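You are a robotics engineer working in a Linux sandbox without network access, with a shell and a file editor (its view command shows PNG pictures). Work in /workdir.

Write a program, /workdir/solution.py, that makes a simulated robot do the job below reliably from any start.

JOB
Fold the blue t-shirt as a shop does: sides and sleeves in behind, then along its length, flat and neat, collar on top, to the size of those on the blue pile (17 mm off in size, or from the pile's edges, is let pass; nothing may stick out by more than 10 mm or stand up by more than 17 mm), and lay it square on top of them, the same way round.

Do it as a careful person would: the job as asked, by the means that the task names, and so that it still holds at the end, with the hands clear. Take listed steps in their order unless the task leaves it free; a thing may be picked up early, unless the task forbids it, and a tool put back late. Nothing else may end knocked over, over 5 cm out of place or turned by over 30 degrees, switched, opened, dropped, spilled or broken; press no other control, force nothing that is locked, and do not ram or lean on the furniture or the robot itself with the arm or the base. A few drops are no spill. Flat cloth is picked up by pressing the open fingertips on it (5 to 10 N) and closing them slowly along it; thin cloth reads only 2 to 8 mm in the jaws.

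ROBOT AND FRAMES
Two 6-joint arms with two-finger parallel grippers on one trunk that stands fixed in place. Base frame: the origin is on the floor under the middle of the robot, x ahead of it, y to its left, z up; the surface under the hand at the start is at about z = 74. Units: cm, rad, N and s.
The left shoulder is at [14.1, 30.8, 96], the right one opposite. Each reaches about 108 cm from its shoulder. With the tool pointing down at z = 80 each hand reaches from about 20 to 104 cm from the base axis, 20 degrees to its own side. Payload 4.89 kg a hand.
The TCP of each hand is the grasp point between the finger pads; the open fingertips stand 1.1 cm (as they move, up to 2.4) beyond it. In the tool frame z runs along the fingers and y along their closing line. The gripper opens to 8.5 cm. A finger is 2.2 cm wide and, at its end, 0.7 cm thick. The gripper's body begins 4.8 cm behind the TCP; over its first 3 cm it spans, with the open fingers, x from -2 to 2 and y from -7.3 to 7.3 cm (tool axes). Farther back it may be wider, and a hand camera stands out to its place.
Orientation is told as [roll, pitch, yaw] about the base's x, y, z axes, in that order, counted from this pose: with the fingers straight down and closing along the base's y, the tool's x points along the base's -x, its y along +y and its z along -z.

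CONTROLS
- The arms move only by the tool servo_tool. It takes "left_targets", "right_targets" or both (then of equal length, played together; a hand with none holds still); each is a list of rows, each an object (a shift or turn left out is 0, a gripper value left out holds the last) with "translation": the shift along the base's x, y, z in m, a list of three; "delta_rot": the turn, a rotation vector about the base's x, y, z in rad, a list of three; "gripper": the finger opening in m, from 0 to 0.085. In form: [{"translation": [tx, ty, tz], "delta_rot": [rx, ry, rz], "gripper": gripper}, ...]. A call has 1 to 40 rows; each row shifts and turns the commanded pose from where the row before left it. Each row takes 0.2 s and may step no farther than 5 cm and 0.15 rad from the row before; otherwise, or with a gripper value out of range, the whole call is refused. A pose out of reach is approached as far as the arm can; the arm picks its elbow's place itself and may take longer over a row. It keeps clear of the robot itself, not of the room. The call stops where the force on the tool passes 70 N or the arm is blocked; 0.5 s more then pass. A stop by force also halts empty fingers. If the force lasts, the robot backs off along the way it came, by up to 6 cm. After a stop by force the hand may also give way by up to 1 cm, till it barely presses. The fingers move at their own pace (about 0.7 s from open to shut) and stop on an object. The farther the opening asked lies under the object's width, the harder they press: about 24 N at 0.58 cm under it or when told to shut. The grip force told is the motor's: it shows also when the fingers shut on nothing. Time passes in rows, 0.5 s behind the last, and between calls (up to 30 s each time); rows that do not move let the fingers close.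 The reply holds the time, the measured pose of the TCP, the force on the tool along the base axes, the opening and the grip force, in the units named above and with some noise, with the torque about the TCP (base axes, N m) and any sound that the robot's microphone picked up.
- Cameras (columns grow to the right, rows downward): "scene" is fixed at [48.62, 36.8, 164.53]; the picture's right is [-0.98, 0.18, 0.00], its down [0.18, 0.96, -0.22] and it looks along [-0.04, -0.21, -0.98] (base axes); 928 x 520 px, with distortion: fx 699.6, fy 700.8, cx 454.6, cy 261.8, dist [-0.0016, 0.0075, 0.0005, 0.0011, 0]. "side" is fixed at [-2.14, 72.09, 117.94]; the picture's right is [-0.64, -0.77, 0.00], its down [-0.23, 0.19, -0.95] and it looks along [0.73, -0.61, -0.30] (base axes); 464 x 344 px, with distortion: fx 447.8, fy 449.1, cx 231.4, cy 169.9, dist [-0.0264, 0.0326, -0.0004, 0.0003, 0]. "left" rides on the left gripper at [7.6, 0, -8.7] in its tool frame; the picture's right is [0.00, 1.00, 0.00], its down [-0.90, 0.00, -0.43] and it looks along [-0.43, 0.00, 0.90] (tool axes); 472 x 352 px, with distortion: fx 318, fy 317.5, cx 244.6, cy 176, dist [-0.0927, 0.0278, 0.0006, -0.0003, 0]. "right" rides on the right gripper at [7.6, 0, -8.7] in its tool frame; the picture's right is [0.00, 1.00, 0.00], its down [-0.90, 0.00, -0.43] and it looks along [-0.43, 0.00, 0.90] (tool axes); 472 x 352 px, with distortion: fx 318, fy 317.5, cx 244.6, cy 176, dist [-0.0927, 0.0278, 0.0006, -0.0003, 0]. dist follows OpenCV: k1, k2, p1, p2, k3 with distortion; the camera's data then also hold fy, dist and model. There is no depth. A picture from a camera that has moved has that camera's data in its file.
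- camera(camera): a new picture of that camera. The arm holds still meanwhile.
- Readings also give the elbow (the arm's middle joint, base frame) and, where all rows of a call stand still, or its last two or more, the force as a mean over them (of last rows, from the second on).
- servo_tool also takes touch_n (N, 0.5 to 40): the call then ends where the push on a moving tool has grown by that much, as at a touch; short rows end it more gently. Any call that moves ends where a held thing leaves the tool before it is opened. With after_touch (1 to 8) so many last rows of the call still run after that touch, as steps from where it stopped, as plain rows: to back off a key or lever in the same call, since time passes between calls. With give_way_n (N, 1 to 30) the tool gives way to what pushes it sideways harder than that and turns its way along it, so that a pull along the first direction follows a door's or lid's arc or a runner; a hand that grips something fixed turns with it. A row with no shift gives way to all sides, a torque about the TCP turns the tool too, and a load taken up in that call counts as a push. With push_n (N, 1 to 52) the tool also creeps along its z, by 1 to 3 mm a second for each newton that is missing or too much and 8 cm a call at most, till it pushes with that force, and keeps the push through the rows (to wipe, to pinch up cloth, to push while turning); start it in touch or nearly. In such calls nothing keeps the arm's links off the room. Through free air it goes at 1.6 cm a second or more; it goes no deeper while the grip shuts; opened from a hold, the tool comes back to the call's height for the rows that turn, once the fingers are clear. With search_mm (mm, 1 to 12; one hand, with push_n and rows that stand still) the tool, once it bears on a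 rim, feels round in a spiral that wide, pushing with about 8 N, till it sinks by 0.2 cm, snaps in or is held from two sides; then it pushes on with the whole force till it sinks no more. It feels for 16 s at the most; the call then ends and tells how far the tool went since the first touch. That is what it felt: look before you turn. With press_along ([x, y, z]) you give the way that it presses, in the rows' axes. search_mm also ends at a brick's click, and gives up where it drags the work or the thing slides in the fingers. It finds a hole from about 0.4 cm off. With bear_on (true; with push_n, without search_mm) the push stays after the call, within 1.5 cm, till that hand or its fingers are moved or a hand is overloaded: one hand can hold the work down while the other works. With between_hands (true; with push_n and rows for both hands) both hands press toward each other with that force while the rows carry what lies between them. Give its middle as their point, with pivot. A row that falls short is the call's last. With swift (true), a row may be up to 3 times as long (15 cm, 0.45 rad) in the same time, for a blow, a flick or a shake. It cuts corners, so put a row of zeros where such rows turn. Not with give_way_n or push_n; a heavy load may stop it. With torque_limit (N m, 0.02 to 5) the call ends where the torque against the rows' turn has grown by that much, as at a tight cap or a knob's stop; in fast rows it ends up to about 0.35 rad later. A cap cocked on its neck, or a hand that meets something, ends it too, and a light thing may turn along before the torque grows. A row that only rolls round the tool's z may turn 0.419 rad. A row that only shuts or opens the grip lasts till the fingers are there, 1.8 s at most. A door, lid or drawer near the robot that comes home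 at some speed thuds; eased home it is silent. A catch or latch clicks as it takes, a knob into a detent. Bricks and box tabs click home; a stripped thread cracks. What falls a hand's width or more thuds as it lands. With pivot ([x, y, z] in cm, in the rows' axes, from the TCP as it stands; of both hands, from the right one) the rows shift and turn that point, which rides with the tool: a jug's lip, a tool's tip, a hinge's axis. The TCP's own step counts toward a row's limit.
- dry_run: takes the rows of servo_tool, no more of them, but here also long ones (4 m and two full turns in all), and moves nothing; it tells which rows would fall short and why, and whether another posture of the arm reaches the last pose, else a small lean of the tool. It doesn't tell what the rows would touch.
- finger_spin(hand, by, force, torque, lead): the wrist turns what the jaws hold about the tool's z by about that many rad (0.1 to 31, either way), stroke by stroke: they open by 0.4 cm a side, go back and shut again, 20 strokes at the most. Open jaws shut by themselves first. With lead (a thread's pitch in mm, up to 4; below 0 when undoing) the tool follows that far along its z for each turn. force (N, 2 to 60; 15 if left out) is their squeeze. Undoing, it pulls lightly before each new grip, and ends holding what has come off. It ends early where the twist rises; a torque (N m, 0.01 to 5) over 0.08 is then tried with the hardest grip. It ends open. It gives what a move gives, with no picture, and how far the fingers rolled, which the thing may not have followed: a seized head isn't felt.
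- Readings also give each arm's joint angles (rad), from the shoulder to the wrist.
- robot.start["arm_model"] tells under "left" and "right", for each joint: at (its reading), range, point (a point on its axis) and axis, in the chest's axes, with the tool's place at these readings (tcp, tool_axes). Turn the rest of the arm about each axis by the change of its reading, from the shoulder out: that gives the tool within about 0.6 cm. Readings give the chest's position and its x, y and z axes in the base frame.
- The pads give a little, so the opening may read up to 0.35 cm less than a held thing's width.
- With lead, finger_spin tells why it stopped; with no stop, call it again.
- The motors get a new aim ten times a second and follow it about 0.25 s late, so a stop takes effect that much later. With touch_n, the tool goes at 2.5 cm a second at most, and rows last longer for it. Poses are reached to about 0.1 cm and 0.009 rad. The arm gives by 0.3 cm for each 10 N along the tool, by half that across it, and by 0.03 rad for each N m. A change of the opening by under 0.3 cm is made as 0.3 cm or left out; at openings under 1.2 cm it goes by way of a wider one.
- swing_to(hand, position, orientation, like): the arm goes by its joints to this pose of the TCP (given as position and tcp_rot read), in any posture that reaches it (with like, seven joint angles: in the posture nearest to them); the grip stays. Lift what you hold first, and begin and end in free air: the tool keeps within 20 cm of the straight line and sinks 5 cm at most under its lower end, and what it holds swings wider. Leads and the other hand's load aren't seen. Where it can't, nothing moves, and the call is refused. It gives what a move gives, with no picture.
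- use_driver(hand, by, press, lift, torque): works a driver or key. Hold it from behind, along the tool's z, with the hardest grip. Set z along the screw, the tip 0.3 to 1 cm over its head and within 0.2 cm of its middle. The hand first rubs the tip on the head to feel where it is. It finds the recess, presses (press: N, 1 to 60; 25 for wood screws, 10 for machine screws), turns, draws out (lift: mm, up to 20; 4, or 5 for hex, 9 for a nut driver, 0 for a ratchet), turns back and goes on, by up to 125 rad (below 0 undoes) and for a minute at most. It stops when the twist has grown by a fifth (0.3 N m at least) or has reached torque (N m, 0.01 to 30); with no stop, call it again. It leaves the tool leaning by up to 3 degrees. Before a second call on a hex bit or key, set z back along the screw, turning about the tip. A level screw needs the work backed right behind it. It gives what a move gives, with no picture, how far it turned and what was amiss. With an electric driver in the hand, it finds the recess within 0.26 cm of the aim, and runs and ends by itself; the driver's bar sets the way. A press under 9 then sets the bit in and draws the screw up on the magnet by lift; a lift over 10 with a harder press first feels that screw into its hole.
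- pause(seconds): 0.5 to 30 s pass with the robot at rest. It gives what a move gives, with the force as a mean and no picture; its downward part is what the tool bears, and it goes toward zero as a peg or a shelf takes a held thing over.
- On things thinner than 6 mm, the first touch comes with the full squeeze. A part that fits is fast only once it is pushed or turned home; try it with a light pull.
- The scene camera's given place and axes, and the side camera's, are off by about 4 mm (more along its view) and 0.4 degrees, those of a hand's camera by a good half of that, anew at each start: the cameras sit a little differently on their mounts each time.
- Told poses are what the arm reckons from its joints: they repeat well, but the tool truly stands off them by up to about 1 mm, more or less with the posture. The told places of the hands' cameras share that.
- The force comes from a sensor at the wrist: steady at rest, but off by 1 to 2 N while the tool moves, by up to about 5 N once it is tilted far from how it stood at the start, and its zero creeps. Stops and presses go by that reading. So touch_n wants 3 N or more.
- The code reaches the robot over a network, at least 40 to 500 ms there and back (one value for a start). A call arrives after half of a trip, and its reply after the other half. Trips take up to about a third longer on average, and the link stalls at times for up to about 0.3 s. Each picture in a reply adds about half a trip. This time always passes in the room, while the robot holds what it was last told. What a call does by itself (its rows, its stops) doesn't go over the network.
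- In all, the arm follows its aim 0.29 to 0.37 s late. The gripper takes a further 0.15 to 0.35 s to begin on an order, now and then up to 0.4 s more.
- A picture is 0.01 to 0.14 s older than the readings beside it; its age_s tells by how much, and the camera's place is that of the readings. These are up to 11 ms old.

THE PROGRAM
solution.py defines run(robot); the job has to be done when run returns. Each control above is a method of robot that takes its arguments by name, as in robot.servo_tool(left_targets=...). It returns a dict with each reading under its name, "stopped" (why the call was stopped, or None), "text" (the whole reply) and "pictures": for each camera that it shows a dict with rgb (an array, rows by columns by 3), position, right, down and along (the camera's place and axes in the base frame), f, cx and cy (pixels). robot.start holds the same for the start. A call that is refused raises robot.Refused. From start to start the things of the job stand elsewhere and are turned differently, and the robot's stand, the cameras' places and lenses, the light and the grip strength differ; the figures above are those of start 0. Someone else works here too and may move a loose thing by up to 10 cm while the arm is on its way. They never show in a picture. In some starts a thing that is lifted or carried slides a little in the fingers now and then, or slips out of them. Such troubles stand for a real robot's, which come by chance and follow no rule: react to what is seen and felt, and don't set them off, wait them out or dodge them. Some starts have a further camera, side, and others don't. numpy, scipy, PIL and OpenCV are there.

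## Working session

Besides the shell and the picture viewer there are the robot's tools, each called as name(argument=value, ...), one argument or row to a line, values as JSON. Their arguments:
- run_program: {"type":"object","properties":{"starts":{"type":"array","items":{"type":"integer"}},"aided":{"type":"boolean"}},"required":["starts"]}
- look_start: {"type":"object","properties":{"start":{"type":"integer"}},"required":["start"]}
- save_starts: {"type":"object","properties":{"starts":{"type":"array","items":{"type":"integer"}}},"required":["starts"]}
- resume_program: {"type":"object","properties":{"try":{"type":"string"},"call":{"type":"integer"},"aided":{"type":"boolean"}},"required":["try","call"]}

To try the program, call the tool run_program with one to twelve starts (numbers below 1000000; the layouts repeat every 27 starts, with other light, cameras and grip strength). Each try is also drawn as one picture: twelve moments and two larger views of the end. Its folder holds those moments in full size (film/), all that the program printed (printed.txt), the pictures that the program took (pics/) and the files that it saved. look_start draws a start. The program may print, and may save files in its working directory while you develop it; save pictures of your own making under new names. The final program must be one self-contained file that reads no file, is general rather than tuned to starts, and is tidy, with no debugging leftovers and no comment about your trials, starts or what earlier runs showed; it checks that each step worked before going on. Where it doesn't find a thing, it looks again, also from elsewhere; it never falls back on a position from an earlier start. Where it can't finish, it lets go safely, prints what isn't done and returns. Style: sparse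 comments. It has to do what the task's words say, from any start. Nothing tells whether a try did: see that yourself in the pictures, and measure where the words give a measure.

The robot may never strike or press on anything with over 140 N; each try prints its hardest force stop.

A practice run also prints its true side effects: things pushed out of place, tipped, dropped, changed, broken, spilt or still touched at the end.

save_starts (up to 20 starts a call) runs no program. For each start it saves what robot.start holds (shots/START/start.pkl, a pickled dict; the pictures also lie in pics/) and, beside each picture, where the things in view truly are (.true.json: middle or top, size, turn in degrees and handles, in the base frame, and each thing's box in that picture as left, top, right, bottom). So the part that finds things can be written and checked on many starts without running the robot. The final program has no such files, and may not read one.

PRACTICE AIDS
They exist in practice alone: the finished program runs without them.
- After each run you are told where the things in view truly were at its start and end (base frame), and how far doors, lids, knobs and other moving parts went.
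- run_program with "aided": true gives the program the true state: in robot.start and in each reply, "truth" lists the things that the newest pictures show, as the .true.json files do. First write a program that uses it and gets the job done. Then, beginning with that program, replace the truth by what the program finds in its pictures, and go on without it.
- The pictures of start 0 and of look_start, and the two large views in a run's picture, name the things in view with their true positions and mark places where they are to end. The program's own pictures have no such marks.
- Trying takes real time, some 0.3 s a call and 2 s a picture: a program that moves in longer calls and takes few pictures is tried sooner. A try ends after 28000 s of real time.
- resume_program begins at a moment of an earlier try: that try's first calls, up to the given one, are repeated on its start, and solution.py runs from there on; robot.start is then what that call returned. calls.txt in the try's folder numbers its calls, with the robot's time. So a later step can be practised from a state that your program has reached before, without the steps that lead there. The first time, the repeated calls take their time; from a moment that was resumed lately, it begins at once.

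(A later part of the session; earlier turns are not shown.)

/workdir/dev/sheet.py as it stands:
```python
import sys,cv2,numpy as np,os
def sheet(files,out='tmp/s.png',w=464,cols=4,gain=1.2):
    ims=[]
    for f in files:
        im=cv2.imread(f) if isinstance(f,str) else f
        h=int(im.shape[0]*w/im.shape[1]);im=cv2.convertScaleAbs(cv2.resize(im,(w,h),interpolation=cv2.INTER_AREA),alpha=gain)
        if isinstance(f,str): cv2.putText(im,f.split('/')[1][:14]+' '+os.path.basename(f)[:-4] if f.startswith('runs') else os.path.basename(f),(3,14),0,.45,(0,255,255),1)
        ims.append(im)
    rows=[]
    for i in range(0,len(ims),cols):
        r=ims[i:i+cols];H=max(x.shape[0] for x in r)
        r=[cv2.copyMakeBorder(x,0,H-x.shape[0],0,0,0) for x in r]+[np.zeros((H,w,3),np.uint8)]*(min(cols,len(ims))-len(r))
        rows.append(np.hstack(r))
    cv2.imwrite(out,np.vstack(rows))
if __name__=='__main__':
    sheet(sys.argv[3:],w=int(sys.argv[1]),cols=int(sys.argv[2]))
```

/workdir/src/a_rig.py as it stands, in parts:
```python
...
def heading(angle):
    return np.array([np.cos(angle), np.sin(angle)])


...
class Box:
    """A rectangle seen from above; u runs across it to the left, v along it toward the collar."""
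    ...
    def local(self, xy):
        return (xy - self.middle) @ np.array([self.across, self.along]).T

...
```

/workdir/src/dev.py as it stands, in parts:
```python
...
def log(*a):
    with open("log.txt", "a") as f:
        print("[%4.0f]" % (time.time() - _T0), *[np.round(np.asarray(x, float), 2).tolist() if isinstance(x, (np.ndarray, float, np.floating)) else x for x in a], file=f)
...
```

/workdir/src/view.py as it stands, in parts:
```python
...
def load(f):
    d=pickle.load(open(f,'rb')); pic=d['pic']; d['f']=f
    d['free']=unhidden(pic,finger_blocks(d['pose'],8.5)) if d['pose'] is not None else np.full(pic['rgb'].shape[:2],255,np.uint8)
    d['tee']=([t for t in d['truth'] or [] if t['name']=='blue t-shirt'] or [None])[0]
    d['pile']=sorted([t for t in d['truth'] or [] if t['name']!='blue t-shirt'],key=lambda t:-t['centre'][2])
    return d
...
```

```bash
cd /workdir && cat > tmp/a18.py <<'E'
import sys,re; sys.path.insert(0,'/workdir/src')
from view import *
for run in sys.argv[1:]:
  for dr in sorted(glob.glob(f'/workdir/runs/{run}_start*')):
    lines=open(dr+'/log.txt').read().split('\n')
    last=None; strip=None
    for l in lines:
        m=re.match(r'\[ *\d+\] #(\d+) pic',l)
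        if m: last=int(m.group(1))
        m=re.match(r'\[ *\d+\] (strip|package) \[(.*?), (.*?)\] (\S+) (\S+) (\S+)',l)
        if m and (m.group(1)=='strip' or strip is not None):
            x,y,a,w,L=map(float,m.groups()[1:])
            f=dr+'/p%03d.pkl'%last
            d=pickle.load(open(f,'rb')); t=[t for t in d['truth'] or [] if t['name']=='blue t-shirt']
            if not t: continue
            t=t[0]; b=Box([x,y],heading(np.radians(a)))
            c=np.array(t['own_corners'])[:,:2]
            if m.group(1)=='strip': strip=b.local(c[2:]); sb=b; sw=w
            else:
                q=Box([x,y],sb.along).local(c[2:])
                print(dr.split('/')[-1],'strip',np.round(strip,1).tolist(),'pack',np.round(q,1).tolist(),'w %.1f %.1f'%(sw,w), 'OUT' if abs(q[:,0]).max()>w/2-0.3 else 'flop' if abs(q[:,0]).max()>6.5 else '')
                strip=None
E
python3 tmp/a18.py 017 018 019 020 021 022 023
```

```text
017_start104 strip [[2.1, 15.0], [0.3, 13.6]] pack [[5.3, -3.0], [-5.7, -4.4]] w 18.0 18.0 
017_start104 strip [[6.7, 11.1], [-4.4, 14.6]] pack [[6.3, -4.6], [-6.3, -4.5]] w 18.0 18.5 
017_start106 strip [[0.8, 8.9], [4.7, 12.7]] pack [[2.1, -0.8], [4.5, -4.4]] w 16.2 17.2 
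017_start81 strip [[2.0, 10.5], [1.2, 14.0]] pack [[5.4, 0.2], [-4.7, -4.3]] w 17.8 18.8 
017_start83 strip [[-3.0, 9.4], [4.5, 13.2]] pack [[-4.6, 0.4], [3.4, -5.0]] w 15.8 16.5 
017_start84 strip [[-6.2, 12.2], [-5.0, 5.5]] pack [[-5.1, -3.1], [-11.2, 1.3]] w 17.1 19.1 OUT
017_start84 strip [[5.0, 11.7], [-3.9, 11.6]] pack [[9.2, 8.2], [-4.3, -6.4]] w 17.5 20.1 flop
017_start84 strip [[3.7, 10.2], [-1.1, 15.5]] pack [[7.1, -2.0], [-3.4, -4.1]] w 17.3 17.4 flop
017_start85 strip [[-4.6, 12.2], [4.5, 11.9]] pack [[6.1, -2.2], [4.7, -3.2]] w 16.6 17.5 
017_start87 strip [[3.1, 13.7], [2.3, 13.4]] pack [[3.8, -1.0], [-1.7, -4.0]] w 17.4 18.6 
017_start89 strip [[5.8, 15.2], [3.5, 12.2]] pack [[6.0, -5.4], [-3.8, -2.0]] w 17.7 18.5 
017_start90 strip [[0.6, 15.0], [3.7, 13.7]] pack [[1.3, -5.4], [-5.0, -2.9]] w 17.6 18.5 
017_start92 strip [[-2.7, 11.9], [-5.2, 12.6]] pack [[4.2, -0.5], [-5.3, -2.6]] w 16.8 17.8 
017_start94 strip [[-3.5, 9.4], [2.0, 13.5]] pack [[-3.6, 0.1], [0.1, -5.8]] w 16.9 18.0 
017_start96 strip [[2.2, 10.4], [5.3, 13.8]] pack [[3.9, -2.3], [4.9, -4.9]] w 16.8 16.8 
018_start34 strip [[-1.0, 11.0], [2.9, 13.4]] pack [[6.0, -3.3], [-1.4, -4.9]] w 17.2 17.9 
018_start37 strip [[-3.0, 14.7], [4.7, 13.1]] pack [[-3.0, -5.1], [-8.6, -2.9]] w 17.8 18.3 flop
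018_start39 strip [[2.1, 10.9], [1.7, 12.7]] pack [[6.7, -0.6], [-3.7, -2.5]] w 17.6 18.0 flop
018_start41 strip [[-1.1, 12.4], [0.2, 11.8]] pack [[1.3, -5.6], [-2.0, -3.5]] w 18.1 18.6 
018_start43 strip [[-2.1, 15.4], [2.5, 13.9]] pack [[2.5, -5.2], [-4.4, -4.0]] w 17.9 17.8 
018_start44 strip [[-4.7, 12.7], [3.7, 12.9]] pack [[-4.8, -3.2], [-6.1, -1.1]] w 17.4 18.2 
018_start45 strip [[6.2, 13.3], [1.9, 14.1]] pack [[5.1, -5.6], [-0.6, -6.5]] w 17.8 18.5 
018_start46 strip [[-7.6, 11.0], [2.2, 12.7]] pack [[-6.9, -0.8], [-4.7, -5.2]] w 17.5 18.0 flop
018_start47 strip [[-0.7, 14.7], [1.6, 12.8]] pack [[-0.7, -1.0], [-3.3, -4.2]] w 18.0 18.6 
018_start48 strip [[1.7, 11.3], [2.1, 13.6]] pack [[5.8, -1.9], [-7.1, -2.0]] w 17.6 17.7 flop
018_start51 strip [[0.1, 12.0], [4.0, 12.1]] pack [[-1.6, -2.0], [-4.4, -3.2]] w 17.7 18.1 
018_start55 strip [[1.1, 12.2], [3.7, 13.0]] pack [[1.4, -2.9], [-6.7, -2.5]] w 17.2 17.4 flop
019_start110 strip [[-2.5, 13.9], [4.0, 12.1]] pack [[7.6, -2.6], [-6.3, -0.9]] w 17.6 18.0 flop
019_start31 strip [[0.3, 15.1], [-2.3, 14.9]] pack [[5.9, -2.3], [-1.2, -4.6]] w 18.4 18.2 
019_start33 strip [[-4.8, 12.1], [0.7, 8.8]] pack [[3.3, -2.8], [-6.7, -1.7]] w 18.1 18.9 flop
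019_start35 strip [[0.5, 13.5], [1.8, 14.3]] pack [[6.3, -2.0], [-3.0, -4.8]] w 18.3 18.6 
019_start36 strip [[7.1, 14.9], [1.8, 8.2]] pack [[7.3, -5.1], [-6.1, 3.5]] w 17.7 18.1 flop
019_start38 strip [[-2.5, 14.2], [2.3, 14.5]] pack [[-1.7, -5.7], [-6.8, -0.3]] w 17.2 18.4 flop
019_start40 strip [[-0.8, 11.5], [5.0, 12.6]] pack [[1.9, -1.4], [-7.3, 2.0]] w 18.5 19.7 flop
019_start49 strip [[-4.6, 13.3], [4.1, 13.5]] pack [[-3.2, -5.4], [3.1, -5.8]] w 17.9 18.4 
019_start50 strip [[-4.2, 12.8], [4.9, 12.5]] pack [[-3.9, -3.0], [-7.2, -2.4]] w 17.4 17.8 flop
019_start52 strip [[1.8, 11.8], [4.7, 12.0]] pack [[1.5, -2.7], [-6.8, -2.5]] w 17.8 17.7 flop
019_start53 strip [[-3.2, 11.5], [3.7, 12.0]] pack [[-2.7, -1.8], [-6.6, -1.2]] w 17.9 18.4 flop
020_start108 strip [[-4.5, 11.6], [3.7, 12.1]] pack [[-4.7, -2.3], [-4.5, -1.0]] w 17.4 17.3 
020_start109 strip [[-4.3, 12.0], [3.5, 12.5]] pack [[-4.0, -2.4], [-3.9, -4.6]] w 17.5 18.0 
020_start111 strip [[-4.1, 13.4], [4.6, 13.6]] pack [[-3.3, -4.2], [-2.4, -3.2]] w 17.4 17.7 
020_start113 strip [[2.3, 11.1], [-1.2, 14.2]] pack [[3.7, -1.9], [-5.4, -1.1]] w 17.2 17.3 
020_start115 strip [[2.8, 15.6], [5.5, 12.2]] pack [[3.2, -5.5], [-8.0, -1.5]] w 17.2 17.4 flop
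020_start118 strip [[-4.0, 13.6], [4.6, 13.4]] pack [[-3.6, -4.4], [-6.4, -5.0]] w 17.4 17.9 
020_start120 strip [[0.3, 11.6], [4.9, 12.3]] pack [[-1.7, -1.5], [-7.7, -1.0]] w 17.0 17.4 flop
020_start122 strip [[1.0, 13.8], [5.7, 13.2]] pack [[6.4, -0.8], [1.2, -1.8]] w 17.2 17.2 
020_start123 strip [[-5.2, 10.3], [4.4, 11.6]] pack [[-5.4, -2.9], [-3.8, -4.8]] w 17.3 17.4 
020_start125 strip [[-5.7, 12.3], [4.9, 11.4]] pack [[-5.2, -3.3], [-7.1, 0.9]] w 17.0 17.4 flop
020_start128 strip [[-0.7, 11.5], [2.5, 13.6]] pack [[0.8, -2.1], [-6.0, -4.6]] w 17.7 19.0 
020_start129 strip [[-4.6, 12.7], [-2.4, 11.3]] pack [[-4.6, -2.8], [-7.9, -2.3]] w 17.3 18.0 flop
021_start135 strip [[-3.7, 12.2], [4.5, 11.7]] pack [[-3.9, -3.1], [-5.3, -1.5]] w 17.6 17.6 
021_start137 strip [[-1.2, 14.4], [2.8, 13.3]] pack [[0.4, -0.4], [-6.7, -1.4]] w 17.2 18.5 flop
021_start142 strip [[-3.3, 12.8], [-4.3, 7.7]] pack [[-3.3, -4.2], [-7.0, 0.4]] w 16.8 17.8 flop
021_start147 strip [[-0.2, 11.7], [0.8, 10.2]] pack [[4.4, -2.4], [-3.1, -1.4]] w 17.6 18.2 
021_start148 strip [[-2.2, 14.0], [6.5, 11.3]] pack [[0.1, -3.9], [-8.8, 4.2]] w 17.1 17.6 OUT
021_start149 strip [[-2.1, 15.5], [3.5, 12.5]] pack [[5.5, -3.5], [0.6, -4.9]] w 17.0 17.2 
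021_start152 strip [[-4.3, 14.0], [-0.2, 3.4]] pack [[-4.9, -4.1], [-0.4, 5.9]] w 16.1 16.2 
021_start154 strip [[-4.3, 11.2], [5.0, 12.1]] pack [[-3.7, -1.0], [-2.7, -2.4]] w 18.1 18.9 
021_start157 strip [[3.8, 13.4], [4.4, 12.4]] pack [[5.9, -2.1], [-6.4, -2.2]] w 17.5 17.9 
021_start159 strip [[-4.4, 11.5], [5.8, 11.9]] pack [[-4.8, -2.6], [-5.2, 0.6]] w 16.9 17.5 
022_start163 strip [[-6.1, 11.8], [5.0, 12.5]] pack [[-5.2, -3.0], [-4.8, -2.9]] w 17.6 17.6 
022_start164 strip [[-5.3, 13.3], [-0.9, 11.3]] pack [[-5.3, -3.1], [-7.0, 1.3]] w 16.5 17.3 flop
022_start166 strip [[0.3, 15.7], [5.3, 10.9]] pack [[-0.2, -4.7], [-6.7, 1.9]] w 17.1 18.1 flop
022_start167 strip [[2.7, 14.0], [-6.0, 14.8]] pack [[7.5, -3.3], [-6.4, -4.5]] w 17.8 17.8 flop
022_start168 strip [[-3.3, 13.3], [4.1, 11.8]] pack [[-3.7, -3.4], [-10.3, 1.4]] w 17.7 18.4 OUT
022_start170 strip [[-5.8, 11.4], [4.7, 12.0]] pack [[-5.2, -2.7], [-4.5, -2.9]] w 17.4 17.6 
022_start171 strip [[-4.1, 13.0], [4.6, 12.4]] pack [[-1.3, 0.2], [-2.3, -5.3]] w 17.4 17.5 
022_start172 strip [[1.3, 15.5], [1.2, 8.9]] pack [[1.7, -5.2], [-6.1, 0.1]] w 17.4 17.6 
022_start175 strip [[-4.5, 11.9], [5.0, 11.5]] pack [[-5.1, -2.5], [-4.4, -0.6]] w 17.4 17.9 
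022_start177 strip [[-2.0, 11.9], [4.4, 12.1]] pack [[-2.7, -1.3], [3.5, -1.4]] w 17.5 18.6 
022_start183 strip [[0.4, 9.6], [6.2, 10.0]] pack [[1.4, -0.2], [-1.5, 4.1]] w 17.1 17.8 
022_start188 strip [[-5.2, 13.0], [3.7, 12.3]] pack [[-5.1, -2.3], [-2.7, -5.2]] w 17.6 18.2 
023_start162 strip [[0.2, 8.7], [4.2, 12.7]] pack [[0.6, -0.2], [-3.7, -1.9]] w 17.4 18.0 
023_start165 strip [[1.3, 14.2], [-2.2, 9.4]] pack [[8.8, -1.9], [-1.4, -2.3]] w 17.4 19.0 flop
023_start165 strip [[2.5, 8.5], [2.1, 10.7]] pack [[7.1, 1.9], [0.5, -1.2]] w 18.0 22.6 flop
023_start169 strip [[2.2, 12.4], [4.5, 12.3]] pack [[2.2, -3.7], [-7.3, 0.2]] w 17.0 17.6 flop
023_start173 strip [[-3.9, 11.4], [5.1, 11.3]] pack [[-4.1, -2.7], [-7.4, 0.0]] w 17.3 17.8 flop
023_start176 strip [[1.1, 13.0], [3.6, 13.3]] pack [[7.0, -3.0], [-4.1, -1.1]] w 17.2 17.8 flop
023_start178 strip [[-0.6, 13.8], [-4.4, 11.6]] pack [[5.1, -3.3], [-9.0, -0.4]] w 17.0 17.0 OUT
023_start178 strip [[4.6, 9.5], [-3.0, 10.9]] pack [[3.7, -2.3], [-5.6, -4.2]] w 16.9 18.7 
023_start182 strip [[0.3, 11.8], [4.7, 12.4]] pack [[6.1, -1.8], [-4.5, -2.7]] w 17.2 17.4 
023_start185 strip [[0.7, 11.8], [4.7, 11.1]] pack [[9.7, -0.2], [-7.4, 0.5]] w 17.6 18.4 OUT
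023_start185 strip [[-1.4, 15.3], [0.2, 9.0]] pack [[7.6, -2.4], [-9.2, 1.4]] w 17.4 17.6 OUT
023_start185 strip [[1.3, 15.8], [-3.1, 10.8]] pack [[2.2, -6.9], [-8.8, 1.1]] w 17.5 17.8 OUT
023_start187 strip [[1.0, 13.8], [3.2, 13.2]] pack [[8.3, 0.3], [-6.0, -3.4]] w 17.2 17.6 flop
023_start191 strip [[1.6, 12.7], [2.5, 10.4]] pack [[2.4, -2.5], [-8.9, -1.3]] w 17.0 17.8 OUT
023_start195 strip [[-3.4, 14.7], [4.6, 12.9]] pack [[5.3, -3.6], [1.2, -3.0]] w 17.3 17.4 
023_start195 strip [[4.2, 10.8], [-4.4, 14.5]] pack [[0.7, -5.7], [-1.7, -7.3]] w 17.2 18.6 
```

```bash
cd /workdir && for r in 022 023; do for d in runs/${r}_start*; do echo "$(basename $d) $(grep -h 'on pile' $d/log.txt | head -2 | sed 's/\[ *[0-9]*\] on pile//' | tr '\n' '|')"; done; done; cat tmp/a15.py; python3 tmp/a15.py 023 2>&1 | head -60
```

```text
022_start163  [-0.36, 0.47] 3.23 18.07 22.66 [0.23, 0.75] [[0.04, 0.77], [0.76, -0.34]]| [-0.6, 0.52] 2.94 18.36 22.91 [-0.27, 1.05] [[-0.17, 0.97], [0.95, -0.32]]|
022_start164  [0.23, 0.12] 0.23 18.09 22.57 [1.09, -0.15] [[0.58, -0.04], [0.1, 0.09]]| [0.26, 0.31] 0.51 18.41 23.17 [0.86, 0.37] [[0.48, 0.04], [0.62, 0.08]]|
022_start166  [-0.14, -0.27] -5.39 18.53 22.34 [0.93, -0.34] [[0.64, 0.87], [-0.73, 0.79]]| [-0.16, -0.25] -5.4 19.3 22.43 [0.73, -0.04] [[0.48, 1.08], [-0.21, 0.8]]|
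022_start167  [0.02, 0.13] -0.83 18.64 22.72 [0.34, 0.18] [[0.54, 0.52], [0.16, 0.42]]| [-0.72, 0.24] -0.46 18.83 23.02 [-0.7, 0.61] [[0.06, 1.54], [0.46, 0.19]]|
022_start168  [-0.13, 0.39] 1.46 19.61 23.04 [-0.07, 0.37] [[1.48, 0.89], [0.76, -0.03]]| [-0.72, 0.29] 1.19 19.59 23.08 [-0.81, 0.46] [[0.56, 1.39], [0.66, 0.1]]|
022_start170  [-0.46, 0.31] 2.21 18.63 22.33 [0.36, 0.33] [[0.39, 0.9], [0.39, -0.31]]| [-0.46, 0.38] 1.43 18.64 22.62 [0.25, 0.95] [[0.18, 1.0], [0.57, -0.16]]|
022_start171  [0.16, 0.37] 3.59 18.1 21.71 [0.71, 0.71] [[0.89, 0.16], [0.39, -0.49]]| [0.08, 0.6] 2.81 18.6 22.58 [0.53, 1.11] [[0.79, 0.34], [0.61, -0.51]]|
022_start172  [0.02, 0.21] -1.24 18.21 22.81 [0.47, 0.08] [[0.37, 0.18], [0.27, 0.16]]| [-0.21, 0.46] -1.24 18.41 23.07 [0.21, 0.63] [[-0.01, 0.75], [0.63, 0.19]]|
022_start175  [0.22, -0.1] -1.12 18.44 22.63 [0.99, -0.02] [[0.43, 0.07], [-0.08, 0.4]]| [-0.58, 0.34] -1.42 18.12 22.78 [-0.16, 0.72] [[-0.64, 0.77], [0.39, 0.13]]|
022_start177  [0.31, 0.13] 0.61 19.26 22.95 [1.0, 0.26] [[1.1, 0.4], [0.4, 0.21]]| [0.44, 0.1] 0.4 19.47 23.11 [0.92, 0.33] [[1.19, 0.31], [0.43, 0.45]]|
022_start183  [0.37, -0.45] -5.44 17.95 21.53 [1.53, -0.44] [[1.15, -0.28], [-0.96, 0.75]]| [0.51, -0.3] -6.2 18.48 21.87 [1.62, -0.21] [[1.28, 0.01], [-0.49, 0.9]]|
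022_start188  [0.81, 0.14] -0.78 18.16 22.92 [1.49, 0.04] [[1.12, -0.78], [0.32, 0.33]]| [0.87, 0.16] -0.79 18.25 22.97 [1.49, 0.58] [[1.0, -0.72], [0.36, 0.36]]|
023_start162  [-0.08, 0.32] 0.91 18.19 22.17 [0.35, 0.25] [[0.66, 0.23], [0.23, -0.26]]| [0.09, 0.43] 0.57 18.8 22.35 [0.47, 0.74] [[0.72, 0.28], [0.41, -0.22]]|
023_start165 
023_start169  [0.21, 0.06] -0.69 18.16 22.83 [0.83, -0.01] [[0.56, 0.22], [0.19, 0.35]]| [0.22, -0.25] -0.28 18.67 23.14 [0.49, -0.49] [[0.98, 0.46], [0.06, 0.7]]|
023_start173  [0.26, -0.37] -0.89 17.76 21.66 [0.9, -0.06] [[0.41, -0.24], [-0.87, 0.52]]| [0.37, -0.11] -1.69 18.11 21.85 [1.06, 0.5] [[0.35, -0.1], [-0.53, 0.41]]|
023_start176  [-0.12, 0.21] -0.16 18.89 22.29 [0.7, 0.1] [[0.99, 0.87], [-0.05, -0.32]]| [-0.16, 0.32] 0.22 19.39 22.36 [0.5, 0.57] [[0.72, 0.8], [0.13, -0.41]]|
023_start178  [-0.08, 0.07] 1.81 19.34 22.04 [0.6, 0.49] [[1.37, 0.88], [0.07, -0.17]]| [-1.16, 0.51] 0.04 19.62 22.59 [-0.57, 1.25] [[-0.01, 2.28], [0.59, -0.31]]|
023_start180 
023_start182  [0.01, -0.46] -3.69 17.63 22.3 [0.55, -0.37] [[-0.18, 0.83], [-0.67, 1.02]]| [-0.49, -0.19] -3.94 17.84 22.71 [0.08, 0.07] [[-0.23, 1.31], [-0.04, 0.85]]|
023_start185  [0.38, 0.22] 0.92 19.41 22.36 [1.07, 0.11] [[1.34, 1.08], [0.27, 0.09]]| [0.35, 0.15] 0.86 19.68 22.62 [0.77, -0.14] [[1.34, 0.77], [0.34, 0.05]]|
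023_start187  [-0.31, 0.51] 3.92 18.88 22.35 [-0.04, 0.58] [[0.7, 1.42], [0.73, -0.44]]| [-0.9, 0.69] 0.96 18.84 22.75 [-0.78, 0.96] [[-0.42, 1.23], [0.86, -0.49]]|
023_start191  [0.38, -0.33] -3.57 18.26 22.39 [1.56, -0.32] [[0.97, 0.57], [-0.6, 0.73]]| [0.6, -0.45] -2.51 19.18 22.52 [1.66, -0.37] [[1.45, 0.64], [-0.59, 0.88]]|
023_start195  [-0.17, 0.31] -0.4 18.86 22.42 [0.63, 0.31] [[0.63, 0.89], [0.25, -0.17]]| [-0.88, 0.58] -0.6 18.89 22.74 [-0.56, 0.59] [[0.11, 1.71], [0.66, -0.33]]|
import sys,re; sys.path.insert(0,'/workdir/src')
from view import *
np.set_printoptions(precision=2,suppress=True,linewidth=220)
num=lambda l:[float(v) for v in re.findall(r'-?\d+\.?\d*(?:e-?\d+)?',l[7:])]
def corners(d,box):
    q=box.local(np.array(d['tee']['corners'])[:,:2])
    return np.array([q[(q@s).argmax()] for s in ((1,1),(-1,1),(1,-1),(-1,-1))])
def pts(d):
    t=d['tee']; return np.array(t['own_corners']+[t['neck'],t['centre']])[:,:2]
rows=[]
for run in sys.argv[1:]:
  for folder in sorted(glob.glob(f'runs/{run}_start*')):
    L=open(folder+'/log.txt').read().split('\n')
    on=[i for i,l in enumerate(L) if 'on pile' in l]
    if not on: continue
    D,by=stage_pics(folder[5:])
    M=by('misfit') or by('overhang')
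    off=num([l for l in L[:on[0]] if 'off stage' in l][-1]); pk=num([l for l in L[:on[0]] if 'package' in l][-1]); o=num(L[on[0]])
    held=[float(re.search(r"\], ([\d.]+), \[",l).group(1)) for l in L[on[0]-8:on[0]] if "('l'" in l]; held=[h for h in held if h<2.5]
    P=[d for d in D if 'measure_pile' in d['by'] and d['f']<M[0]['f']][-1]; t=P['pile'][0]
    box=Box(t['centre'][:2],heading(np.radians(t['yaw']+90)))
    F=[d for d in by('folded') if d['f']<M[0]['f']][-1]
    if not M[0]['tee']: continue
    c0,c1=corners(F,box),corners(M[0],box)
    ang=lambda c:np.degrees(np.arctan2(-(c[2,1]-c[3,1]),c[2,0]-c[3,0]))
    top=[p for p in M[0]['pile'] if p['centre'][2]>78.5]; sh=box.local(np.array(top[0]['centre'][:2]))[0] if top else np.nan
    cc=box.local(np.array(M[0]['tee']['centre'][:2]))
    a,b=pts(F),pts(M[0]); a=a-a.mean(0); b=b-b.mean(0)
    print(folder[5:],'L%2d'%(int(folder.split('start')[1])%27),'off u %5.2f v %5.2f turn %4.1f reach %.1f'%(off[0],off[1],np.degrees(off[2]),off[3]),'pk %.1f x %.1f'%(pk[3],pk[4]),'held',held[:3],'| fold ang %4.1f -> %4.1f'%(ang(c0),ang(c1)),'mine %4.1f'%o[2],'c',cc,'pile %.1f'%sh, 'rel %.1f'%(cc[0]-sh))
023_start162 L 0 off u -0.25 v -0.23 turn -0.0 reach 26.1 pk 18.0 x 22.8 held [0.68, 0.64] | fold ang -4.7 -> -4.7 mine  0.9 c [-0.13 -0.81] pile 0.2 rel -0.3
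023_start169 L 7 off u -0.19 v  0.00 turn -0.6 reach 25.9 pk 17.6 x 23.4 held [1.08, 0.88] | fold ang -1.3 -> -2.5 mine -0.7 c [ 0.59 -1.17] pile 0.7 rel -0.1
023_start173 L11 off u -0.24 v  0.31 turn -0.6 reach 26.1 pk 17.9 x 22.0 held [0.67, 0.63] | fold ang -2.6 -> -3.3 mine -0.9 c [ 0.64 -1.1 ] pile 0.7 rel -0.0
023_start176 L14 off u -0.01 v -0.17 turn -1.1 reach 26.3 pk 18.1 x 22.2 held [0.72, 0.72] | fold ang  0.4 ->  1.5 mine -0.2 c [-0.14 -0.85] pile 0.8 rel -0.9
023_start178 L16 off u -0.21 v -0.20 turn -0.0 reach 26.5 pk 18.6 x 22.6 held [0.78, 0.71] | fold ang -1.3 ->  0.9 mine  1.8 c [-0.4 -0.6] pile 1.0 rel -1.4
023_start182 L20 off u -0.07 v -0.02 turn -1.7 reach 25.8 pk 17.5 x 22.7 held [0.88, 0.76] | fold ang -2.7 -> -6.8 mine -3.7 c [ 0.  -1.4] pile 0.6 rel -0.6
023_start185 L23 off u -0.08 v -0.06 turn -0.0 reach 26.2 pk 18.2 x 23.1 held [0.84, 0.77] | fold ang -0.1 ->  0.9 mine  0.9 c [ 0.32 -1.19] pile 0.9 rel -0.6
023_start187 L25 off u -0.03 v  0.26 turn  1.1 reach 26.1 pk 17.8 x 22.7 held [0.85, 0.81] | fold ang -3.2 ->  4.9 mine  3.9 c [-0.75 -0.63] pile 0.7 rel -1.4
023_start191 L 2 off u -0.09 v -0.15 turn -0.6 reach 26.6 pk 18.1 x 22.7 held [0.81, 0.75] | fold ang -4.0 -> -4.4 mine -3.6 c [ 0.53 -1.25] pile 0.7 rel -0.2
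023_start195 L 6 off u -0.32 v -0.09 turn -0.0 reach 25.8 pk 17.3 x 23.1 held [0.64, 0.6] | fold ang -4.1 ->  4.1 mine -0.4 c [-1.04 -0.92] pile 1.2 rel -2.2
```

```bash
cd /workdir && awk '/^\[3595\] beyond/,/^\[3957\] again/' runs/023_start180/log.txt | cut -c1-260; echo; awk '/^\[1292\] beyond/,/^\[1617\] strip/' runs/023_start178/log.txt | cut -c1-260;  echo; awk '/^\[ 779\] beyond/,/^\[1010\] strip/' runs/023_start195/log.txt | cut -c1-260
```

```text
[3595] beyond 1 [7.3, 15.03] [2.0, 32.1]
[3603] #203 t=518.6 n=14  ('l', [88.89, -14.56, 82.88], 2.83, [1.0, -0.1, -1.7]) ('r', [60.78, -26.02, 82.84], 2.83, [0.6, 0.0, -0.7])
[3604] #204 pic left ([68.6, -0.8, 74.4], 76.0)
[3604] changed 0.02 2362
[3610] #205 t=520.6 n=4  ('l', [88.79, -14.53, 76.93], 2.83, [0.7, -0.1, -0.2]) ('r', [60.86, -26.01, 76.89], 2.83, [0.9, 0.3, -0.6])
[3628] #206 t=522.9 n=7  ('l', [89.18, -13.62, 76.82], 0.2, [-0.1, -1.9, 2.3]) ('r', [60.78, -24.93, 76.7], 0.17, [1.0, -1.1, 3.5])
[3704] #207 t=527.2 n=16  ('l', [88.67, -1.21, 77.14], 0.2, [0.4, -0.3, -0.5]) ('r', [58.0, 3.02, 77.4], 0.17, [1.2, -1.9, -1.5])
[3763] #208 t=531.5 n=14  ('l', [88.46, 1.99, 82.67], 3.0, [0.2, 0.0, -2.0]) ('r', [57.81, 6.05, 82.54], 2.97, [0.7, 0.1, -1.4])
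[3786] #209 t=535.5 n=15  ('l', [64.81, 5.32, 122.45], 8.51, [0.7, -1.4, 0.2]) ('r', [41.96, -49.14, 112.07], 8.51, [0.8, -0.2, -0.1])
[3788] #210 pic left ([69.0, 3.3, 74.5], 76.9)
[3788] kept [0.76, -0.26, 0.81]
[3788] beyond 1 [-2.66, -2.13] [2.0, 32.1]
[3788] first crease 0.03 -2.49
[3788] beyond -1 [6.68, 9.82] [2.0, 33.1]
[3795] #211 t=540.5 n=17  ('l', [86.75, 16.39, 82.89], 2.8, [0.2, -0.8, -1.0]) ('r', [55.63, 17.15, 82.7], 2.77, [0.4, 0.1, -0.5])
[3797] #212 pic left ([69.0, 3.3, 74.5], 76.9)
[3797] changed 0.04 2377
[3806] #213 t=542.5 n=4  ('l', [86.67, 16.45, 76.92], 2.8, [0.2, -0.3, -1.3]) ('r', [55.66, 17.06, 76.88], 2.77, [0.9, 0.1, -0.2])
[3851] #214 t=545.5 n=7  ('l', [86.75, 15.3, 76.83], 0.25, [0.6, 0.3, 4.9]) ('r', [55.77, 15.93, 76.7], 0.39, [0.9, 0.3, 3.5])
[3902] #215 t=549.0 n=12  ('l', [88.49, 4.28, 77.38], 0.25, [-1.2, -1.2, -1.3]) ('r', [57.45, -1.51, 77.46], 0.39, [2.3, 1.7, -0.4])
[3949] #216 t=553.1 n=13  ('l', [88.79, 1.01, 82.59], 3.05, [-0.8, -0.7, -1.3]) ('r', [57.89, -4.58, 82.49], 3.0, [1.1, -0.1, -1.1])
[3955] #217 t=556.7 n=13  ('l', [64.5, 6.85, 122.47], 8.51, [0.6, -1.8, 0.2]) ('r', [42.03, -47.42, 112.06], 8.51, [1.1, 0.3, 0.0])
[3956] #218 pic left ([69.3, 0.4, 74.8], 77.2)
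[3957] kept [0.23, 0.63, -0.31]
[3957] beyond -1 [-0.4, -1.68] [2.0, 33.1]
[3957] widths [16.15, 16.18, 16.38, 16.35, 15.98, 15.98, 16.15]
[3957] again: the sides were not folded in evenly

[1292] beyond 1 [7.15, 10.71] [2.0, 34.6]
[1299] #72 t=177.2 n=17  ('l', [69.77, 19.82, 82.63], 2.85, [-0.2, 0.5, -0.3]) ('r', [37.06, 16.49, 82.56], 2.76, [0.1, -0.7, -1.1])
[1301] #73 pic right ([57.5, 1.2, 74.5], 77.4)
[1301] changed 0.05 2068
[1315] #74 t=180.2 n=4  ('r', [37.06, 16.59, 76.77], 2.76, [0.1, -0.8, -0.2]) ('l', [69.84, 19.75, 76.64], 2.85, [-0.3, 1.2, 1.4])
[1350] #75 t=183.1 n=7  ('r', [37.03, 15.52, 76.64], 0.31, [0.0, -0.7, 3.7]) ('l', [69.81, 18.78, 76.72], 0.31, [-0.9, 2.2, 7.2])
[1390] #76 t=186.5 n=12  ('r', [36.3, 3.19, 77.24], 0.28, [0.7, 0.6, 0.3]) ('l', [69.44, -0.79, 77.17], 0.31, [0.0, -1.2, 3.5])
[1433] #77 t=190.9 n=14  ('r', [36.2, 0.14, 82.34], 2.94, [-0.1, -0.4, -1.4]) ('l', [69.44, -3.82, 82.33], 3.01, [-0.3, 0.3, -0.1])
[1438] #78 t=194.8 n=14  ('l', [57.65, 2.73, 121.63], 8.49, [-0.8, 1.0, -0.6]) ('r', [41.93, -47.32, 112.02], 8.53, [0.1, 0.0, -1.3])
[1439] #79 pic left ([57.4, -2.1, 74.6], 77.4)
[1439] kept [0.35, -0.05, 0.41]
[1439] beyond 1 [-1.4, -1.24] [2.0, 34.6]
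[1439] first crease 0.01 -1.1
[1439] beyond -1 [7.7, 9.73] [2.0, 34.1]
[1446] #80 t=199.8 n=12  ('l', [36.38, -14.72, 82.52], 2.76, [0.0, -0.2, 0.7]) ('r', [68.52, -18.39, 82.64], 2.85, [-0.3, 0.0, -0.4])
[1449] #81 pic left ([57.4, -2.1, 74.6], 77.4)
[1449] changed 0.03 2080
[1459] #82 t=202.0 n=4  ('l', [36.4, -14.76, 76.74], 2.76, [-0.2, -0.2, 0.7]) ('r', [68.36, -18.27, 76.82], 2.85, [0.3, 0.0, 1.1])
[1490] #83 t=204.3 n=7  ('l', [36.38, -13.73, 76.67], 0.19, [-0.2, -1.2, 4.1]) ('r', [68.43, -17.35, 76.79], 0.59, [0.0, -2.7, 7.0])
[1545] #84 t=207.6 n=12  ('l', [36.16, -0.17, 77.27], 0.19, [-0.4, 1.4, 0.3]) ('r', [69.02, 0.34, 77.34], 0.25, [0.0, -2.8, 5.5])
[1608] #85 t=212.5 n=13  ('l', [36.31, 2.75, 82.39], 3.01, [-0.2, 0.1, 0.0]) ('r', [69.02, 3.22, 82.25], 3.04, [0.9, -0.7, -1.5])
[1615] #86 t=216.6 n=16  ('l', [57.71, 1.93, 121.46], 8.49, [-0.8, 0.9, -0.9]) ('r', [41.95, -48.13, 111.94], 8.53, [0.3, -0.3, -0.4])
[1617] #87 pic left ([57.5, 1.4, 74.8], 77.7)
[1617] kept [0.21, 1.82, 0.03]
[1617] beyond -1 [0.69, -2.08] [2.0, 34.1]
[1617] widths [17.24, 17.04, 17.24, 17.04, 16.84, 16.64, 16.84]
[1617] strip [55.98, 0.8] 3.28 17.04 43.08

[ 779] beyond 1 [7.65, 11.35] [2.0, 34.6]
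[ 784] #41 t=104.9 n=13  ('l', [71.25, 13.74, 82.64], 2.8, [1.2, -0.6, -0.4]) ('r', [38.71, 8.71, 82.64], 2.84, [-0.1, -1.1, 0.4])
[ 786] #42 pic right ([60.4, -6.5, 74.4], 76.2)
[ 786] changed 0.01 2053
[ 793] #43 t=107.1 n=4  ('r', [38.78, 8.76, 76.62], 2.84, [0.2, -1.3, 0.7]) ('l', [71.29, 13.74, 76.71], 2.8, [-0.1, -1.2, -0.1])
[ 817] #44 t=109.4 n=7  ('r', [38.77, 7.75, 76.58], 0.28, [-0.2, 0.8, 4.6]) ('l', [71.39, 12.64, 76.66], 0.43, [0.4, 0.8, 4.7])
[ 848] #45 t=112.8 n=12  ('r', [38.74, -5.68, 77.19], 0.28, [0.2, 0.5, 0.0]) ('l', [72.02, -8.06, 77.14], 0.43, [-0.3, -0.3, 0.3])
[ 882] #46 t=116.9 n=14  ('r', [38.82, -8.74, 82.46], 3.0, [0.3, -0.6, 0.4]) ('l', [72.24, -11.14, 82.43], 3.04, [0.2, -0.7, -0.3])
[ 887] #47 t=121.2 n=16  ('l', [41.91, 42.08, 111.97], 8.53, [0.2, -0.6, 0.1]) ('r', [61.44, -7.62, 121.37], 8.53, [1.3, -1.9, 0.6])
[ 889] #48 pic right ([60.2, -9.3, 74.5], 76.4)
[ 891] #49 t=123.0 n=2  ('l', [42.11, 42.06, 112.06], 8.53, [0.4, -0.7, -0.4]) ('r', [60.01, -12.77, 125.53], 8.53, [1.2, -1.2, 0.6])
[ 892] #50 pic right ([60.2, -9.3, 74.5], 76.4)
[ 892] kept [-0.18, -0.37, 0.32]
[ 892] beyond 1 [-0.58, -0.07] [2.0, 34.6]
[ 892] first crease 0.03 -0.55
[ 892] beyond -1 [7.88, 15.41] [2.0, 32.1]
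[ 898] #51 t=128.5 n=17  ('l', [39.93, -22.81, 82.58], 2.8, [0.2, -1.5, -0.3]) ('r', [70.58, -29.72, 82.6], 2.76, [0.0, -0.5, 0.5])
[ 900] #52 pic left ([60.2, -9.3, 74.5], 76.4)
[ 900] changed 0.06 2070
[ 906] #53 t=130.7 n=4  ('l', [40.01, -22.61, 76.71], 2.8, [0.2, -0.7, -0.7]) ('r', [70.38, -29.69, 76.76], 2.76, [0.2, -0.3, 0.2])
[ 929] #54 t=133.0 n=7  ('l', [39.99, -21.59, 76.5], 0.24, [0.0, -1.5, 2.6]) ('r', [70.37, -28.63, 76.58], 0.28, [0.0, -1.1, 4.4])
[ 967] #55 t=137.4 n=17  ('l', [38.71, -7.88, 77.31], 0.2, [0.6, -1.1, 0.3]) ('r', [69.16, 0.3, 77.27], 0.28, [0.1, -2.2, 2.0])
[1004] #56 t=141.4 n=13  ('l', [38.69, -4.75, 82.34], 3.0, [0.0, -0.4, -0.8]) ('r', [69.09, 3.25, 82.44], 2.95, [0.0, -0.3, 0.1])
[1008] #57 t=145.1 n=13  ('l', [41.97, 42.01, 112.11], 8.48, [0.6, -0.9, -0.1]) ('r', [61.32, -7.53, 121.52], 8.53, [0.8, -1.9, 0.9])
[1010] #58 pic right ([60.0, -5.7, 74.8], 77.0)
[1010] kept [0.28, 0.88, -0.03]
[1010] beyond -1 [0.99, -0.5] [2.0, 32.1]
[1010] widths [17.46, 17.24, 16.83, 16.86, 17.26, 17.47, 18.07]
[1010] strip [58.62, -6.04] 3.91 17.26 43.98
```

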